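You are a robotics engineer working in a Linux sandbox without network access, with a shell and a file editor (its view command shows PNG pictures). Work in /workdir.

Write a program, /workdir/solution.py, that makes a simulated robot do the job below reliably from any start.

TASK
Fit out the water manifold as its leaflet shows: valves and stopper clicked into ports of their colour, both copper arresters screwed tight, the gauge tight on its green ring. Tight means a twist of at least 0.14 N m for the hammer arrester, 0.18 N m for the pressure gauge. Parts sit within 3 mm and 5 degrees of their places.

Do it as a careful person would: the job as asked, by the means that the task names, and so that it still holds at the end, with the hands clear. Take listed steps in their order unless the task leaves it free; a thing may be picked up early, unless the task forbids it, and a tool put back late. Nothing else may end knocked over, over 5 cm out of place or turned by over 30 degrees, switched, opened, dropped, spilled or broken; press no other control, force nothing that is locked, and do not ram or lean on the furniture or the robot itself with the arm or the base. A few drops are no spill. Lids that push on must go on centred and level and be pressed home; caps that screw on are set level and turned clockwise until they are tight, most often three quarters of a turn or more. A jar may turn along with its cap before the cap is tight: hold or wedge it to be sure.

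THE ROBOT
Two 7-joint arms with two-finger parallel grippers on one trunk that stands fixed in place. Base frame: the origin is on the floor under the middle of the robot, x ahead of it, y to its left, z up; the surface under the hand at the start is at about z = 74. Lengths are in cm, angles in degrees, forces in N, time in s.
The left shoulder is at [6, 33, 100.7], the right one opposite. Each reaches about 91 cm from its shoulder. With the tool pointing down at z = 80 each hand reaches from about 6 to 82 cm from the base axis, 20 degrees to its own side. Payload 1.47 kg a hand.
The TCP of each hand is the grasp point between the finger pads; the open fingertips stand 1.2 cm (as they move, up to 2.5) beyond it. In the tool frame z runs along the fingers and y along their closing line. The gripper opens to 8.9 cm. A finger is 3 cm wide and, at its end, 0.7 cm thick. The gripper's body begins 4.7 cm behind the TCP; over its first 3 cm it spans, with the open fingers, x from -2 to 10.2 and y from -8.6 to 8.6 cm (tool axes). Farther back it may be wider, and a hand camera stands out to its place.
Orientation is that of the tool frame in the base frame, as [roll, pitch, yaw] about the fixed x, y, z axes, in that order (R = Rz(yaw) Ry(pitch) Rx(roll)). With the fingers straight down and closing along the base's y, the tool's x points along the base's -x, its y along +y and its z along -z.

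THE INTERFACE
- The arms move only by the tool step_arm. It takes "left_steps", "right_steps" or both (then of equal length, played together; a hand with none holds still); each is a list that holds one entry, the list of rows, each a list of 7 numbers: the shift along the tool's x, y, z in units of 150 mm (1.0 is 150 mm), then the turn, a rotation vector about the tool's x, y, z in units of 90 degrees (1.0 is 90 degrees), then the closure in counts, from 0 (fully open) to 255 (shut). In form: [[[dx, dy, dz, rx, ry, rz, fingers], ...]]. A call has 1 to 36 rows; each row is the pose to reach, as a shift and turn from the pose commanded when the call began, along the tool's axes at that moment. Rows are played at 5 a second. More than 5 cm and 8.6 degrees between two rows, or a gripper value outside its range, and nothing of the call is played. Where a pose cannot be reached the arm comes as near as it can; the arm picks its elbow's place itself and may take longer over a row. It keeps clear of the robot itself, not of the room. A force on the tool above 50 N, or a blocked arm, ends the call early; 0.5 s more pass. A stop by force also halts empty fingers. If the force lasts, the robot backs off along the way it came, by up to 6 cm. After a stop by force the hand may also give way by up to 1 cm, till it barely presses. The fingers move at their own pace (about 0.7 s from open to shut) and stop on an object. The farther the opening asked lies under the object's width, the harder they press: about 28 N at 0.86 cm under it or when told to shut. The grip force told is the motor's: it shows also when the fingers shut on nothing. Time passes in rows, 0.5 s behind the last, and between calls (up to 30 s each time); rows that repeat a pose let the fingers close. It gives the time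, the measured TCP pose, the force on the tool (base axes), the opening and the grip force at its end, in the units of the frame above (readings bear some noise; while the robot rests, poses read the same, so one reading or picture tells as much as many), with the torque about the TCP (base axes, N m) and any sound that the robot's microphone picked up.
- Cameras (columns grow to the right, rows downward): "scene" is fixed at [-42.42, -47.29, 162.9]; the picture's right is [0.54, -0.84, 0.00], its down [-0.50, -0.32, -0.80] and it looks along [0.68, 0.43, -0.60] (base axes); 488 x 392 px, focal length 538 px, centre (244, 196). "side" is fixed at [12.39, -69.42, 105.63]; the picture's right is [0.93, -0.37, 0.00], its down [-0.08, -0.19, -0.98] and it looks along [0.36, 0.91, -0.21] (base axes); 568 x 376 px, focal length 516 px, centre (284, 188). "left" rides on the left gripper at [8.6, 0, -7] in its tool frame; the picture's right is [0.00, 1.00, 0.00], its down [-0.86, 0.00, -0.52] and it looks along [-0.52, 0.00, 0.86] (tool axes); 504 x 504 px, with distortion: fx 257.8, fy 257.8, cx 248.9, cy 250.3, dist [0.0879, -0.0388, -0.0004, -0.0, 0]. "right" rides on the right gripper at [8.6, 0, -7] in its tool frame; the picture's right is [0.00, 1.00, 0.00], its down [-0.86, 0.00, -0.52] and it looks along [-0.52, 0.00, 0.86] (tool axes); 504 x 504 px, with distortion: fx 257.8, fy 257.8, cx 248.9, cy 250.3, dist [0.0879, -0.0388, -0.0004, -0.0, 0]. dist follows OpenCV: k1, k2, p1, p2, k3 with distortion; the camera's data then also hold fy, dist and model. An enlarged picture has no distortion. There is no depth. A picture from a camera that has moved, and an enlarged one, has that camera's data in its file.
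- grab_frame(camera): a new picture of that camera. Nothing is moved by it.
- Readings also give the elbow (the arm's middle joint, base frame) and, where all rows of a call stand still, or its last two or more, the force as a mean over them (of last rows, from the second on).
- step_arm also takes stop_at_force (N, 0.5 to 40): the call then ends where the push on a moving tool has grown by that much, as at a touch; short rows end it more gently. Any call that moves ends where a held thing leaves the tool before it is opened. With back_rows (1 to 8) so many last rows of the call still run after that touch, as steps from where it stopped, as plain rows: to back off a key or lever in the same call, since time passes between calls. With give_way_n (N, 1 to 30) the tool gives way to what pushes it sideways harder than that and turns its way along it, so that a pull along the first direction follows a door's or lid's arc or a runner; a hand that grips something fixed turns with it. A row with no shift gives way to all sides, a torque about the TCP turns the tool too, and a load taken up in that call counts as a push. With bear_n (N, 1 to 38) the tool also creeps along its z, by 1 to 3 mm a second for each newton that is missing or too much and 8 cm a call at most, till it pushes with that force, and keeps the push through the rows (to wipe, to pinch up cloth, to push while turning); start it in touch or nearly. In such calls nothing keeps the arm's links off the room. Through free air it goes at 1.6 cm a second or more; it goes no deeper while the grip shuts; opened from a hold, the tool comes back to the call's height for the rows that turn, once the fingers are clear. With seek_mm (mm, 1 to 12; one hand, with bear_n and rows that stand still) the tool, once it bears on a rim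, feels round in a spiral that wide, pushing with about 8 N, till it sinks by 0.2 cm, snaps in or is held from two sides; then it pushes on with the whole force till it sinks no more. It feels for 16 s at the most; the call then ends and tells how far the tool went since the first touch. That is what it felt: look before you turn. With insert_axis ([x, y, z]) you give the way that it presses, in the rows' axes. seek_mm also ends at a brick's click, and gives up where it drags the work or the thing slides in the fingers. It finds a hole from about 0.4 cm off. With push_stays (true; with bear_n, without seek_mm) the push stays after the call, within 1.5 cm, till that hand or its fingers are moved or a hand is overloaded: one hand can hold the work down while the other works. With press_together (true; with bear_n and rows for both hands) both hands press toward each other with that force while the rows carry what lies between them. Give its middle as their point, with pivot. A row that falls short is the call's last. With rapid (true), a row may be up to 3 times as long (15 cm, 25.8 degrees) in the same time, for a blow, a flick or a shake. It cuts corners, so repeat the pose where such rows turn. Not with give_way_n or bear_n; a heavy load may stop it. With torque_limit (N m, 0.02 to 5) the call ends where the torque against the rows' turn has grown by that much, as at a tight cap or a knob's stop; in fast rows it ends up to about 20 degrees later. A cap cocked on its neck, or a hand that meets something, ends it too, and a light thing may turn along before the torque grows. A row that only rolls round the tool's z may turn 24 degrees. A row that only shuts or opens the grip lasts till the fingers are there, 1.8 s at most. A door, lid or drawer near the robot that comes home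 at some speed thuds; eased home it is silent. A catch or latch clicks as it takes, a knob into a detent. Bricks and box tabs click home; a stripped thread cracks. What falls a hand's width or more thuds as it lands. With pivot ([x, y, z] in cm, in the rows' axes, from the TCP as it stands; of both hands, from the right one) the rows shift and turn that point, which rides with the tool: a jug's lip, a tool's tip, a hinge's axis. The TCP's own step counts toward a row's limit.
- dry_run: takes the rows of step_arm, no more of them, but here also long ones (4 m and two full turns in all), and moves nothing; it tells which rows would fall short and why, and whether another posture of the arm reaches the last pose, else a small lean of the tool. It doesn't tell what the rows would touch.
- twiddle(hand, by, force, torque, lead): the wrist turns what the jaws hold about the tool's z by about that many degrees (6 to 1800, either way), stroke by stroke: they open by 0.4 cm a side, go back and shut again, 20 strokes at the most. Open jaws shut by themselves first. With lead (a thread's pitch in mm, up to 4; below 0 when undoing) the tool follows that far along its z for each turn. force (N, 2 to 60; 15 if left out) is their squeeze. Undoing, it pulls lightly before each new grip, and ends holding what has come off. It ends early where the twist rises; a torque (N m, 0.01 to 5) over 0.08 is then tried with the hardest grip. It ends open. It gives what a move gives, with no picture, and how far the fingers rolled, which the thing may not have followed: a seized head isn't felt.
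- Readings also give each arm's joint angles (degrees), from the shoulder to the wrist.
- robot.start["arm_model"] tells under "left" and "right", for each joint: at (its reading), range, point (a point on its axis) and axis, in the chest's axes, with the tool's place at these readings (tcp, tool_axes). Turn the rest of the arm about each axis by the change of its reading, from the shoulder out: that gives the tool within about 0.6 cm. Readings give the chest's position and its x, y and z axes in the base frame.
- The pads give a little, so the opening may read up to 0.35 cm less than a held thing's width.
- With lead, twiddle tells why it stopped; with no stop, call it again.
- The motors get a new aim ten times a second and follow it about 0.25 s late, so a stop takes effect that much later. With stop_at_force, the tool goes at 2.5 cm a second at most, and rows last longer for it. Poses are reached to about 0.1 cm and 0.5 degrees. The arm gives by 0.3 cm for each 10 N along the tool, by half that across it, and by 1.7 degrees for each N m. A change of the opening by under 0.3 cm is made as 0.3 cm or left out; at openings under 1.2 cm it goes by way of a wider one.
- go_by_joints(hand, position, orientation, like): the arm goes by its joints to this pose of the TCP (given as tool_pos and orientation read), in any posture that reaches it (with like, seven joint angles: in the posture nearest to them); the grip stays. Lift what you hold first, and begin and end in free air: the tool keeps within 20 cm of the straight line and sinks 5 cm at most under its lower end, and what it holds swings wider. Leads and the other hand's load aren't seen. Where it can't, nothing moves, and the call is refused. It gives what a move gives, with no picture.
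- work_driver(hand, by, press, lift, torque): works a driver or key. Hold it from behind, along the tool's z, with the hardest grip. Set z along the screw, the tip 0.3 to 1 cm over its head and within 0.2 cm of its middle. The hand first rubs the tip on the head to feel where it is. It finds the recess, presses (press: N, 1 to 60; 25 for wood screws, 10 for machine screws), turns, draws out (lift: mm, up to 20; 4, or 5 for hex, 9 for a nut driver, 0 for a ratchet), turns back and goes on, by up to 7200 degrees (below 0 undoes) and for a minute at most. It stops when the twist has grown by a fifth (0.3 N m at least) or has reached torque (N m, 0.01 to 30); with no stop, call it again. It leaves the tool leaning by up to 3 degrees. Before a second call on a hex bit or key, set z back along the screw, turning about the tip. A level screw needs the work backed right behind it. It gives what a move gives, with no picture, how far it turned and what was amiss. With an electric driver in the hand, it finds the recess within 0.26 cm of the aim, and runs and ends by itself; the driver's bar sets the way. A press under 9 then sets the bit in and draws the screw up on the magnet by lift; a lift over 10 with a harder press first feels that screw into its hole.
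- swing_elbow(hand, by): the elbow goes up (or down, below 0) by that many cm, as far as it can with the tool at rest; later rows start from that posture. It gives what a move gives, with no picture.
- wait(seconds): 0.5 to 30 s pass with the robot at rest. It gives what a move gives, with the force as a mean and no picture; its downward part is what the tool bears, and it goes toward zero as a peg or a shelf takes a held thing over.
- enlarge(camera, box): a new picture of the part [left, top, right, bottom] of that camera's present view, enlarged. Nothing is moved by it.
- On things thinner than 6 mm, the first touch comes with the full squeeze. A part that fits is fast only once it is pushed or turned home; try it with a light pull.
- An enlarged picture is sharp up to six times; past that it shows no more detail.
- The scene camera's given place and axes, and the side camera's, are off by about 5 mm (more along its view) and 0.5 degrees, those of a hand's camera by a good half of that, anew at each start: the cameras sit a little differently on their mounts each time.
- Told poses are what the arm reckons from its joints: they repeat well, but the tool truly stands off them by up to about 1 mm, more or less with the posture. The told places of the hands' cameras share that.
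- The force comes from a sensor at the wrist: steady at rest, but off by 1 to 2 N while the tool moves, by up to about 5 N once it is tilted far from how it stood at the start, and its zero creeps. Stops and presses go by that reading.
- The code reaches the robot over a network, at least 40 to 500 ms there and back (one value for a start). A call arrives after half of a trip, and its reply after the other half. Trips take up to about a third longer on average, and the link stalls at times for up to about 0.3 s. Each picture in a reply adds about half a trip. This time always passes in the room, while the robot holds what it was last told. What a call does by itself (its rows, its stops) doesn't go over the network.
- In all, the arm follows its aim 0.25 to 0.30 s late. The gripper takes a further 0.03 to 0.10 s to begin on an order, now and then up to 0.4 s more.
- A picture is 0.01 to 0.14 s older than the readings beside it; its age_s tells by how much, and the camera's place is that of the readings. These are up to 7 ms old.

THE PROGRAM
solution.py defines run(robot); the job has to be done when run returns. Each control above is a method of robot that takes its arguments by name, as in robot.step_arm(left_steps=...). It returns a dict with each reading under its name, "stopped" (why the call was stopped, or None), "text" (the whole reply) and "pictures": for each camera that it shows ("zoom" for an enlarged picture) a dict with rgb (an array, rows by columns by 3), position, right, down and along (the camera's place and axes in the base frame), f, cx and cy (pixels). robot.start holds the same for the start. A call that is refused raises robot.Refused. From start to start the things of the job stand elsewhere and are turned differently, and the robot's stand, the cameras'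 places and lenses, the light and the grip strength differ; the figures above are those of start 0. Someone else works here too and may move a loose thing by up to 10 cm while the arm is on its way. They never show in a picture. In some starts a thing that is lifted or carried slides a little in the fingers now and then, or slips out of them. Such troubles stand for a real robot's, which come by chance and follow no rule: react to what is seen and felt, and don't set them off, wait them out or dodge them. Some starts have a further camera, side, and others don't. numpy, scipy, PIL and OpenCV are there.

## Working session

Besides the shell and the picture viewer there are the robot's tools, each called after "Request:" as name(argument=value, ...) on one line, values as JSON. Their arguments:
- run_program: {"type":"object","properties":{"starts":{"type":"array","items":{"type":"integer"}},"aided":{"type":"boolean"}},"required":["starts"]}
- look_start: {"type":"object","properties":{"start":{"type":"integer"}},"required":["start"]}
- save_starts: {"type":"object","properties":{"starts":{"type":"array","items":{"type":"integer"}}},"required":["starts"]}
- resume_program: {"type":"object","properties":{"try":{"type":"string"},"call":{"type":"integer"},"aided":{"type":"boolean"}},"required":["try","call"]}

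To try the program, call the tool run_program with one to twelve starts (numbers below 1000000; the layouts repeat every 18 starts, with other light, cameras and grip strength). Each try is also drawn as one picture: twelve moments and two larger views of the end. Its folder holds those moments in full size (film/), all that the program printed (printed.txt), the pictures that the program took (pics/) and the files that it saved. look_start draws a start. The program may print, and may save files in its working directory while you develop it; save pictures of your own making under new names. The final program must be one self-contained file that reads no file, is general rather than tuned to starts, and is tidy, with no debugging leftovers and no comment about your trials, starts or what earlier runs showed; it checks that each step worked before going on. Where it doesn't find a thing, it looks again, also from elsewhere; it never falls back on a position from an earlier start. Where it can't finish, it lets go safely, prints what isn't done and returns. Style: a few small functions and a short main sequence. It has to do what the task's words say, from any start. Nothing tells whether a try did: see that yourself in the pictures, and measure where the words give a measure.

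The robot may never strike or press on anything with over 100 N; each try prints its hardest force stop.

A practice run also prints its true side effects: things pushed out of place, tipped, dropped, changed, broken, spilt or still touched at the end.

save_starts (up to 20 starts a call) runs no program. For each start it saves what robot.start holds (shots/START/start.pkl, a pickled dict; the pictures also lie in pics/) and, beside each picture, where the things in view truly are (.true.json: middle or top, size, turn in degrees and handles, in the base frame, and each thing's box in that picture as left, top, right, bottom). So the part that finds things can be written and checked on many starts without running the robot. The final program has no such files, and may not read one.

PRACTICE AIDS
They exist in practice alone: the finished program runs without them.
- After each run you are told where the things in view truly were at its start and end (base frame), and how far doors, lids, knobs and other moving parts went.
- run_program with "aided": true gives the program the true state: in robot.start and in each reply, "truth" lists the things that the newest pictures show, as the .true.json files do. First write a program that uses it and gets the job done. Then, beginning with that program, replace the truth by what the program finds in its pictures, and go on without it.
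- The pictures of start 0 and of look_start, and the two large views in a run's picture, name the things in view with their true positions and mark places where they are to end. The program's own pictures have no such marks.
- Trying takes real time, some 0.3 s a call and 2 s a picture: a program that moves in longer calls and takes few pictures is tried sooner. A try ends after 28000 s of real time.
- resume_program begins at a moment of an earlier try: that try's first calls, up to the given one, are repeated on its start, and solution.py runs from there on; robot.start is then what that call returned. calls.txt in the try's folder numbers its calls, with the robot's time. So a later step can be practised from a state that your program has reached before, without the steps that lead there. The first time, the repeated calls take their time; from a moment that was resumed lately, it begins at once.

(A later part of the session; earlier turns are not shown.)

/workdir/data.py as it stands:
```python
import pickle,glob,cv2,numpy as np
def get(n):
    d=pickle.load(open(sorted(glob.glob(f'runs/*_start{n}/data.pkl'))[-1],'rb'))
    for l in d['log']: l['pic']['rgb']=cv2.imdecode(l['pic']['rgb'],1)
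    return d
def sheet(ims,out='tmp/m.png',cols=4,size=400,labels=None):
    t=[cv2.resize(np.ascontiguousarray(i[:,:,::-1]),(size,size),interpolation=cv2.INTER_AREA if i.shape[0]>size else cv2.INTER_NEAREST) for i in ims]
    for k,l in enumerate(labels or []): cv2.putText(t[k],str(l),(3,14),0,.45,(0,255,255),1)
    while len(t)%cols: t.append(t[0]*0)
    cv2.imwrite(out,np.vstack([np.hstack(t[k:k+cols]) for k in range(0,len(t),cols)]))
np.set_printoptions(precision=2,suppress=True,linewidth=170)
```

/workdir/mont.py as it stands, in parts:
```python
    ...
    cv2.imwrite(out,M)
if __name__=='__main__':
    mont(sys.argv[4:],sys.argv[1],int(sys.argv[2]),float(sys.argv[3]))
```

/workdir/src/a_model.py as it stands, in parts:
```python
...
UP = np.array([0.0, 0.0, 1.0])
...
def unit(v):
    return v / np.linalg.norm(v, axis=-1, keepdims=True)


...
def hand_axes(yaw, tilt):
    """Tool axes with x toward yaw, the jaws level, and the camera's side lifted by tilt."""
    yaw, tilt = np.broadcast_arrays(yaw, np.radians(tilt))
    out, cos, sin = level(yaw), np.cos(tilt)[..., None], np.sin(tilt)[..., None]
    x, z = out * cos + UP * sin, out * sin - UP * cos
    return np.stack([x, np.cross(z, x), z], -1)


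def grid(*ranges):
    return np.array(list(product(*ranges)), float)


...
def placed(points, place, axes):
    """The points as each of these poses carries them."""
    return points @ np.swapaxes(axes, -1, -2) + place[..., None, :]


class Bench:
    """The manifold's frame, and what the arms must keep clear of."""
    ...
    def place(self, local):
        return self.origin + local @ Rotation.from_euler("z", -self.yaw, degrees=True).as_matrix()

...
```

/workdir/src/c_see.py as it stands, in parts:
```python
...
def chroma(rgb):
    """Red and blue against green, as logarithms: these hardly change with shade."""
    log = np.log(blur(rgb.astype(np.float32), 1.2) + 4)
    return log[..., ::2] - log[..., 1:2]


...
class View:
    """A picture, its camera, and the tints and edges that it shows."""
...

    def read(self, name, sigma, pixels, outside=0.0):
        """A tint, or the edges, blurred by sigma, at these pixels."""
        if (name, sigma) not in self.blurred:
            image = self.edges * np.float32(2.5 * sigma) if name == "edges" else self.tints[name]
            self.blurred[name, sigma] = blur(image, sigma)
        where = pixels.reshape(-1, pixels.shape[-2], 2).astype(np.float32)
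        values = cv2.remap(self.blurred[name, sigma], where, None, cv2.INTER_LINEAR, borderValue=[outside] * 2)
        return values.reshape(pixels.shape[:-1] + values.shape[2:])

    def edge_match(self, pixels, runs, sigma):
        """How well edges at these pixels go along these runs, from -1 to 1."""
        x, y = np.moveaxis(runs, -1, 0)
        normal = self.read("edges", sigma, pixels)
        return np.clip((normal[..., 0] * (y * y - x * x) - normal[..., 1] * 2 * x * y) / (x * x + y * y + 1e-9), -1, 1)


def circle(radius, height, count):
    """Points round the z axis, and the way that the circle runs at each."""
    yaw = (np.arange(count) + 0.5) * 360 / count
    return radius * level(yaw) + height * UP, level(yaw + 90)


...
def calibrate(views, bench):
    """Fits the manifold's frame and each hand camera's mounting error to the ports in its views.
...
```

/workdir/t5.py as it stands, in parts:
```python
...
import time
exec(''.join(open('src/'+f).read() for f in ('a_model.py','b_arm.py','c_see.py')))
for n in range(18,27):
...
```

```bash
cd /workdir/src
cat >> a_model.py <<'EOF'


@dataclass(eq=False)
class Kind:
    """A part as a stack of cylinders (radius, top, tint) from its tip up; the last one is its head."""
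    name: str
    stack: list
    bore: float = 0.0

    def __post_init__(self):
        self.radius, self.length, self.tint = self.stack[-1]
        lows = [0] + [top for _, top, _ in self.stack]
        self.cylinders = [(radius, low, top, tint) for low, (radius, top, tint) in zip(lows, self.stack)]
        self.middle = (lows[-2] + self.length) / 2
        self.outlines = None


def valve(tint):
    return Kind(f"{tint} valve", [(0.7, 0.6, "brass"), (0.73, 0.8, None), (0.7, 1.55, "brass"), (1.12, 2.15, "brass"),
                                  (0.55, 2.88, "brass"), (1.4, 4.67, tint)])


RED, BLUE = valve("red"), valve("blue")
STOPPER = Kind("stopper", [(0.7, 0.64, "pale"), (0.73, 0.84, None), (0.7, 1.6, "pale"), (1.22, 3.4, "pale")])
RING = Kind("ring", [(1.33, 0.8, "green")], bore=0.64)
ARRESTER = Kind("arrester", [(1.28, 1.75, "brass"), (1.24, 7.8, "copper")])
GAUGE = Kind("gauge", [(1.25, 1.25, "brass"), (0.6, 2.35, "brass"), (2.17, 4.4, "pale")])
KINDS = (RED, BLUE, STOPPER, RING, ARRESTER, GAUGE)


@dataclass(eq=False)
class Part:
    """A part somewhere: the middle of its head, and its axis from tip to head."""
    kind: Kind
    head: np.ndarray
    axis: np.ndarray
    score: float = 1.0

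    @property
    def tip(self):
        return self.head - self.kind.middle * self.axis
EOF
cat > d_parts.py <<'EOF'


def in_sight(kind, points, toward):
    """Which of these points of a part no other bit of it hides from that direction."""
    probes = points[:, None] + np.arange(0.12, 8, 0.1)[:, None] * toward
    radial, height = np.hypot(probes[..., 0], probes[..., 1]), probes[..., 2]
    hidden = [(radial < radius - 0.04) & (radial > kind.bore + 0.04 * np.sign(kind.bore) - 1e-9)
              & (height > low + 0.01) & (height < top - 0.01) for radius, low, top, _ in kind.cylinders]
    return ~np.any(hidden, (0, 2))


def outlines(kind):
    """Points on a part's edges and faces, with their weights for each angle of view (in 5 degree steps from +z to +x)."""
    edges, faces = [], []
    for radius, low, top, tint in kind.cylinders:
        heights = np.linspace(low, top, 2 * int(np.ceil((top - low) / 0.4)) + 1)[1::2]
        edges += [(grid([0], (-radius, radius), heights), np.tile(UP, (2 * len(heights), 1)))]
        for end, out in ((low, -UP), (top, UP)):
            if radius >= max([r for r, a, b, _ in kind.cylinders if end in (a, b)]):
                edges += [circle(r, end, int(12 * r)) for r in (radius, kind.bore) if r]
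                faces += [(circle((max(kind.bore, 0.5 * radius) + radius) / 2, end, 6)[0], np.tile(out, (6, 1)), tint)]
        faces += [(rim, unit(rim * [1, 1, 0]), tint) for rim in (circle(radius, h, 6)[0] for h in heights[::2])]
    points, runs = (np.vstack(v) for v in zip(*edges))
    spots, normals = (np.vstack([face[k] for face in faces if face[2]]) for k in (0, 1))
    tints = np.concatenate([[tint] * len(spot) for spot, _, tint in faces if tint])
    towards = hand_axes(0, np.arange(180, -1, -5))[..., 2]
    edge_weights = np.array([in_sight(kind, points, t) * np.linalg.norm(np.cross(runs, t), axis=1) for t in towards])
    face_weights = np.array([in_sight(kind, spots, t) * np.maximum(normals @ t, 0) for t in towards])
    shares = lambda weights: weights / weights.sum(1, keepdims=True)
    return points - kind.middle * UP, runs, shares(edge_weights), spots - kind.middle * UP, tints, shares(face_weights)


def match(kind, heads, axes, views, slack):
    """How well a part of this kind at each of these poses explains the views, give or take slack."""
    kind.outlines = kind.outlines or outlines(kind)
    points, runs, edge_weights, spots, tints, face_weights = kind.outlines
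    total = 0
    for view in views:
        distance = np.linalg.norm(view.eye - heads.mean(0))
        sigma = 1.2 * 2 ** max(round(np.log2(slack * view.f / distance / 1.2)), 0)
        toward = unit(view.eye - heads)
        side = unit(np.cross(axes, toward) + 1e-9)
        frame = np.stack([np.cross(side, axes), side, axes], -1)
        angle = np.round(np.degrees(np.arccos(np.clip((axes * toward).sum(1), -1, 1))) / 5).astype(int)
        pixels = view.pixels(placed(points, heads, frame))
        along = view.pixels(placed(points + 0.01 * runs, heads, frame)) - pixels
        edge = (view.edge_match(pixels, along, sigma) * edge_weights[angle]).sum(1)
        pixels, weights = view.pixels(placed(spots, heads, frame)), face_weights[angle]
        colour = sum((view.read(t, sigma, pixels[:, tints == t]) * weights[:, tints == t]).sum(1) for t in set(tints))
        total = total + np.sqrt(np.maximum(edge + 0.1, 0) / 1.1 * colour)
    return total / len(views)


def refine(part, views, shift=0.4, swing=0.25, rounds=12, count=70):
    """The best matching pose near this one, by a shrinking random search."""
    rng, pose = np.random.default_rng(0), np.r_[part.head, part.axis]
    spread = np.diag([shift] * 3 + [swing] * 3) ** 2
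    for slack in np.geomspace(shift / 2, 0.04, rounds):
        poses = rng.multivariate_normal(pose, spread, count)
        poses[0], poses[:, 3:] = pose, unit(poses[:, 3:])
        poses[0, 3:] = unit(pose[3:])
        scores = match(part.kind, poses[:, :3], poses[:, 3:], views, slack)
        best = poses[np.argsort(-scores)[:count // 7]]
        spread, pose = 0.35 * spread + 0.65 * (best - pose).T @ (best - pose) / len(best) * 0.8, best.mean(0)
    head, axis = pose[:3], unit(pose[3:])
    return Part(part.kind, head, axis, match(part.kind, head[None], axis[None], views, 0.06)[0])


def search(kind, views, centre, radius, floor, most=6):
    """The parts of this kind that the views show round the centre."""
    span = np.arange(-radius, radius, 0.5)
    heights = np.arange(min(kind.radius, kind.length - kind.middle), 7, 0.5)
    cells = (grid(span, span, heights) + [*centre[:2], floor]).reshape(len(span), len(span), -1, 3)
    tinted = np.min([view.read(kind.tint, 12, view.pixels(cells)) for view in views], 0) - 0.01 * heights
    directions = np.vstack([UP, -UP, hand_axes(*grid(range(0, 360, 15), (50, 90, 102, 135)).T)[..., 2] * -1])
    parts = []
    for _ in range(most):
        cell = np.unravel_index(tinted.argmax(), tinted.shape)
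        if tinted[cell] < 0.25:
            break
        slides = np.arange(-2, 2.1) * (kind.length - kind.middle) / 3
        axes = np.repeat(directions, len(slides), 0)
        heads = cells[cell] + axes * np.tile(slides, len(directions))[:, None]
        best = match(kind, heads, axes, views, 0.3).argmax()
        parts.append(refine(Part(kind, heads[best], axes[best]), views))
        tinted[np.linalg.norm(cells[..., :2] - cells[cell][:2], axis=-1) < 1.5 * kind.radius] = 0
    return parts
EOF
cd ..; cat > t6.py <<'EOF'
from data import *
import time,sys
exec(''.join(open('src/'+f).read() for f in ('a_model.py','b_arm.py','c_see.py','d_parts.py')))
def setup(n):
    d=get(n); L=d['log']; b=Bench(); b.origin=d['origin'].copy()
    V=[[View(l['pic']) for l in L if l['tag']=='calib' and l['hand']==h] for h in ('left','right')]
    col={}
    for h,vs in zip(('left','right'),V):
        P=b.place(grid((-12,0,11),(-24,-20,21,25),[0]))
        P=np.vstack([P,b.place(grid([10.5],range(-15,16,5),[0]))])
        c=np.vstack([chroma(v.rgb)[tuple(px[((px>0)&(px<503)).all(1)].astype(int).T[::-1])] for v in vs for px in [v.pixels(P)]])
        col[h]=np.median(c,0)
    e,a,r=calibrate(V,b)
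    return d,b,dict(left=e[0],right=e[1]),col
def draw(v,parts):
    im=v.rgb.copy()
    for p in parts:
        pts,runs,ew,*_=p.kind.outlines; t=unit(v.eye-p.head); s=unit(np.cross(p.axis,t)); F=np.stack([np.cross(s,p.axis),s,p.axis],-1)
        w=ew[int(round(np.degrees(np.arccos(p.axis@t))/5))]
        for u in v.pixels(p.head+pts[w>0]@F.T): cv2.circle(im,tuple(np.round(u).astype(int).tolist()),2,(0,255,0) if p.score>.5 else (255,0,255),-1)
        cv2.putText(im,f'{p.kind.name[:3]} {p.score:.2f}',tuple(v.pixels(p.head).astype(int).tolist()),0,.6,(255,255,0),2)
    return im
NAME={'valve cartridge':(RED,BLUE),'blanking stopper':(STOPPER,),'sealing ring':(RING,),'hammer arrester':(ARRESTER,),'pressure gauge':(GAUGE,)}
mid=lambda p:p.tip+p.axis*p.kind.length/2
if __name__=='__main__':
  ims=[]
  for n in map(int,sys.argv[1:]):
    d,b,err,col=setup(n); L=[l for l in d['log'] if l['tag'][0]=='part']
    print(n,b.origin-d['origin'],col)
    for tag in dict.fromkeys(str(l['tag']) for l in L):
        g=[l for l in L if str(l['tag'])==tag]
        if len(g)<2: continue
        t0=time.time(); vs=[View(l['pic'],col[l['hand']],err[l['hand']]) for l in g]; t1=time.time()
        c=np.array(g[0]['tag'][2]); name=g[0]['tag'][1]
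        tt=[t for t in d['truth'] if np.allclose(t['centre'],c)][0]
        ps=[p for k in NAME[name] for p in search(k,vs,c,4,b.origin[2],3)]
        if not ps: print('  NONE',name,c); ims.append(vs[0].rgb); continue
        p=max(ps,key=lambda p:p.score*(np.linalg.norm(mid(p)-c)<2))
        print(f'  {p.kind.name:10} {p.score:.2f}',mid(p)-c,'tilt',round(np.degrees(np.arccos(p.axis[2]))),tt['tilt'],'others',[round(float(q.score),2) for q in ps if np.linalg.norm(q.head-p.head)>1],round(t1-t0,2),round(time.time()-t1,2))
        ims.append(draw(vs[0],[p]))
  sheet(ims[:24],cols=6,size=270)
EOF
python3 t6.py 18 23
```

```text
18 [-0.01  0.07  0.  ] {'left': array([ 0.17, -0.24], dtype=float32), 'right': array([ 0.2 , -0.23], dtype=float32)}
  ring       0.77 [ 0.02 -0.03 -0.08] tilt 142 0 others [] 0.15 0.14
  red valve  0.84 [-0.01  0.03 -0.2 ] tilt 2 0 others [] 0.16 0.19
  blue valve 0.61 [-1.33 -0.17 -1.93] tilt 7 90 others [] 0.16 0.18
  blue valve 0.57 [-1.44  0.55 -2.  ] tilt 10 90 others [] 0.15 0.15
  arrester   0.89 [ 0.08 -0.07 -0.09] tilt 92 91 others [] 0.19 0.32
  gauge      0.79 [ 0.19 -0.17 -0.91] tilt 4 0 others [] 0.17 0.16
  blue valve 0.56 [-0.55  0.08 -1.23] tilt 37 90 others [0.28, 0.35] 0.15 0.33
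  stopper    0.71 [-0.12 -0.04  0.14] tilt 91 90 others [0.43, 0.38] 0.2 0.2
  red valve  0.72 [-0.08 -0.08  0.17] tilt 77 78 others [] 0.15 0.15
  blue valve 0.54 [ 1.2  -0.65 -1.41] tilt 4 90 others [] 0.14 0.15
  red valve  0.50 [-0.52 -1.54 -1.36] tilt 14 90 others [0.36, 0.25] 0.15 0.29
  arrester   0.85 [ 0.03 -0.13 -0.05] tilt 91 90 others [] 0.16 0.23
23 [ 0.05  0.02 -0.07] {'left': array([ 0.18, -0.23], dtype=float32), 'right': array([ 0.12, -0.19], dtype=float32)}
  blue valve 0.84 [-0.07 -0.02 -0.15] tilt 2 0 others [0.36] 0.13 0.21
  stopper    0.60 [-0.07 -0.18 -0.48] tilt 35 90 others [0.43] 0.15 0.16
  blue valve 0.77 [ 0.01  0.02 -0.08] tilt 89 90 others [] 0.14 0.19
  arrester   0.85 [-0.03  0.02 -0.23] tilt 92 90 others [] 0.14 0.27
  gauge      0.72 [ 0.3  -0.51  0.24] tilt 25 0 others [0.68] 0.17 0.19
  ring       0.92 [0.14 0.03 0.03] tilt 171 0 others [] 0.14 0.16
  blue valve 0.68 [-0.9  -0.25 -1.39] tilt 10 50 others [0.37] 0.17 0.23
  red valve  0.61 [-0.01 -0.07 -0.78] tilt 48 78 others [0.28, 0.35] 0.13 0.34
  red valve  0.60 [ 0.37 -0.14 -1.04] tilt 45 78 others [] 0.15 0.21
  blue valve 0.83 [-0.02  0.02 -0.21] tilt 3 0 others [] 0.16 0.15
  red valve  0.79 [ 0.06 -0.01 -0.08] tilt 90 90 others [] 0.14 0.2
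  arrester   0.86 [ 0.04  0.05 -0.26] tilt 92 90 others [] 0.23 0.32
```

View /workdir/tmp/m.png

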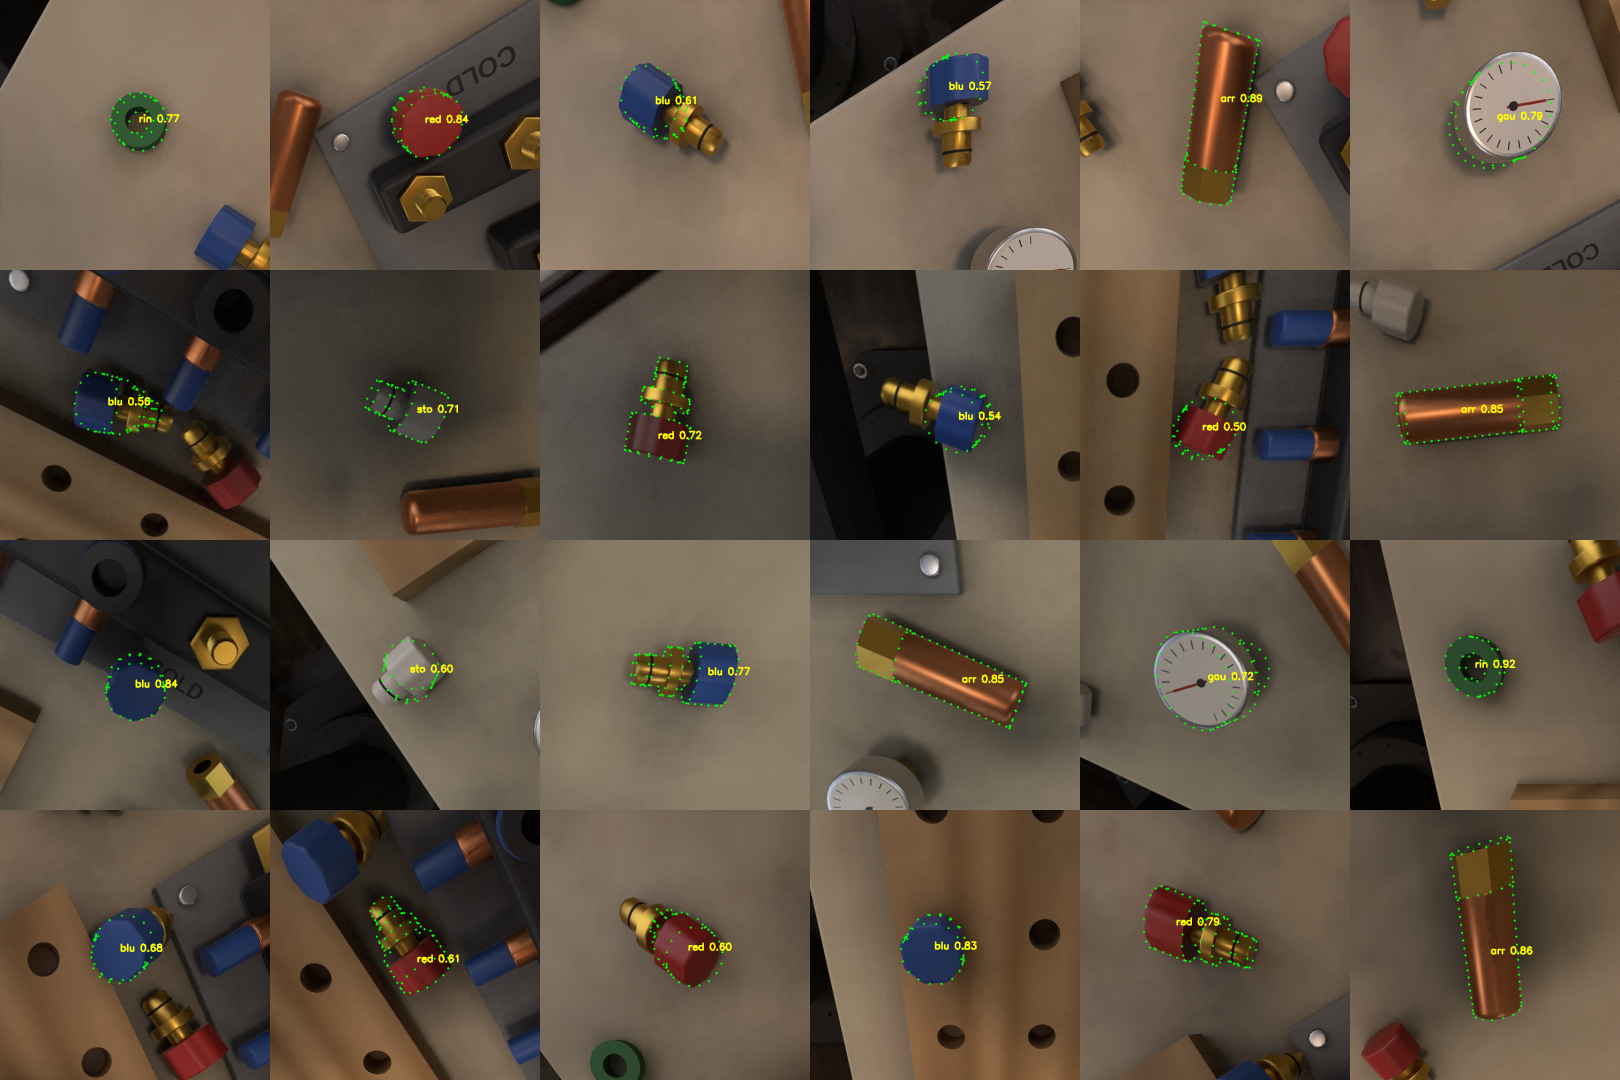

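```bash
cd /workdir; python3 - <<'EOF'
s=open('src/d_parts.py').read()
a=s.index('def refine(')
s=s[:a]+'''def underside(kind, heads, axes):
    """The height of the part's lowest point."""
    lean = np.sqrt(np.maximum(1 - axes[..., 2] ** 2, 0))
    return heads[..., 2] + np.min([(h - kind.middle) * axes[..., 2] - r * lean
                                   for r, low, top, _ in kind.cylinders for h in (low, top)], 0)


def climb(score, poses, shift, swing, slacks, count=48):
    """Improves each pose (head, axis) by a shrinking random search."""
    rng, spread = np.random.default_rng(0), np.diag([shift] * 3 + [swing] * 3) ** 2 * np.ones((len(poses), 1, 1))
    for slack in slacks:
        steps = rng.normal(size=(len(poses), count, 6)) @ np.linalg.cholesky(spread + 1e-7 * np.eye(6)).transpose(0, 2, 1)
        tries = poses[:, None] + steps
        tries[..., 3:] = unit(tries[..., 3:])
        order = np.argsort(-score(tries.reshape(-1, 6), slack).reshape(-1, count))
        steps = np.take_along_axis(tries - poses[:, None], order[:, :count // 6, None], 1)
        poses, spread = poses + steps.mean(1), 0.6 * spread + 0.4 * steps.transpose(0, 2, 1) @ steps / (count // 6)
    return np.hstack([poses[:, :3], unit(poses[:, 3:])])


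def best_fit(kind, poses, views, penalty):
    """The best matching part near any of these poses."""
    score = lambda p, slack: match(kind, p[:, :3], p[:, 3:], views, slack) - penalty(p[:, :3], p[:, 3:])
    poses = climb(score, poses, 0.3, 0.2, np.geomspace(0.2, 0.07, 8))
    poses = climb(score, poses[np.argsort(-score(poses, 0.07))[:2]], 0.12, 0.08, np.geomspace(0.08, 0.04, 12))
    scores = score(poses, 0.06)
    return Part(kind, *poses[scores.argmax()].reshape(2, 3), scores.max())


def search(kind, views, centre, radius, floor, most=6):
    """The parts of this kind that the views show round the centre."""
    span, reach = np.arange(-radius, radius, 0.4), kind.length - kind.middle
    heights = np.arange(min(kind.radius, reach), 7, 0.4)
    cells = (grid(span, span, heights) + [*centre[:2], floor]).reshape(len(span), len(span), -1, 3)
    tinted = np.mean([np.sqrt(view.read(kind.tint, view.sigma(0.6 * kind.radius, centre), view.pixels(cells))) for view in views], 0)
    tinted = tinted ** 2 - 0.005 * heights
    sunk = lambda heads, axes: 0.3 * np.maximum(floor - 0.1 - underside(kind, heads, axes), 0)
    rng, parts = np.random.default_rng(0), []
    for _ in range(most):
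        cell = np.unravel_index(tinted.argmax(), tinted.shape)
        if tinted[cell] < 0.3:
            break
        seeds = []
        for tilt, count in ((0, 60), (50, 200), (78, 300), (90, 300), (120, 150), (180, 60)):
            axes = -hand_axes(rng.uniform(0, 360, count), tilt)[..., 2]
            heads = cells[cell] + rng.normal(size=(count, 3)) * [0.25, 0.25, 0.5] + axes * rng.normal(size=(count, 1)) * reach / 3
            heads[:, 2] += np.maximum(floor - underside(kind, heads, axes), 0)
            seeds.append(np.hstack([heads, axes])[match(kind, heads, axes, views, 0.25).argmax()])
        parts.append(best_fit(kind, np.array(seeds), views, sunk))
        tinted[np.linalg.norm(cells[..., :2] - cells[cell][:2], axis=-1) < 1.5 * kind.radius] = 0
    return parts
'''
s=s.replace('''        distance = np.linalg.norm(view.eye - heads.mean(0))
        sigma = 1.2 * 2 ** max(round(np.log2(slack * view.f / distance / 1.2)), 0)
''','''        sigma = view.sigma(slack, heads[0])
''')
open('src/d_parts.py','w').write(s)
s=open('src/c_see.py').read()
s=s.replace('''    def read(self, name''','''    def sigma(self, size, point):
        """About how many pixels this size takes at that point."""
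        return 1.2 * 2 ** max(round(np.log2(size * self.f / np.linalg.norm(point - self.eye) / 1.2)), 0)

    def read(self, name''')
open('src/c_see.py','w').write(s)
s=open('t6.py').read()
s=s.replace("        print(f'  {p.kind.name:10}","        tl=np.degrees(np.arccos(p.axis[2])); tl=min(tl,180-tl) if p.kind is RING else tl; ST.setdefault(p.kind.name,[]).append([*(mid(p)-c-b.origin+d['origin']),tl-tt['tilt'],p.score,max([0]+[q.score for q in ps if np.linalg.norm(q.head-p.head)>1 and all(np.linalg.norm(mid(q)-t['centre'])>1 for t in d['truth'])]),time.time()-t1])\n        if np.abs(ST[p.kind.name][-1][:3]).max()<.25 and abs(tl-tt['tilt'])<7: continue\n        print(f'  {p.kind.name:10}")
s=s.replace("  ims=[]","  ims=[];ST={}").replace("  sheet(ims[:24]","  for k,v in ST.items(): v=np.array(v); print(f'{k:10}',len(v),'mean',v.mean(0),'sd',v.std(0)[:4],'min score',v[:,4].min().round(2),'max false',v[:,5].max().round(2))\n  if ims: sheet(ims[:24]").replace("    print(n,b.origin-d['origin'],col)","    print(n)")
open('t6.py','w').write(s)
EOF
python3 t6.py 18 19 20 21 22 23 25 26
```

```text
18
19
  red valve  0.75 [-0.08  0.09  0.08] tilt 89 90 others [] 0.15 0.35
20
21
22
23
25
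26
  arrester   0.75 [-0.01  0.32  0.58] tilt 85 90 others [] 0.15 0.71
ring       8 mean [ 0.02 -0.05 -0.03  0.96  0.96  0.    0.26] sd [0.06 0.05 0.03 0.85] min score 0.93 max false 0.0
red valve  24 mean [ 0.   -0.05  0.02 -0.76  0.76  0.12  0.49] sd [0.07 0.06 0.11 1.34] min score 0.69 max false 0.46
blue valve 32 mean [ 0.   -0.05  0.   -0.85  0.78  0.08  0.43] sd [0.07 0.07 0.09 1.18] min score 0.7 max false 0.44
arrester   16 mean [-0.01 -0.06 -0.02 -0.07  0.84  0.    0.61] sd [0.07 0.1  0.12 1.57] min score 0.75 max false 0.0
gauge      8 mean [ 0.03 -0.07 -0.06  0.98  0.84  0.1   0.37] sd [0.06 0.03 0.04 0.34] min score 0.82 max false 0.47
stopper    8 mean [-0.07 -0.09  0.04 -2.89  0.74  0.27  0.38] sd [0.05 0.03 0.08 1.77] min score 0.67 max false 0.56
```

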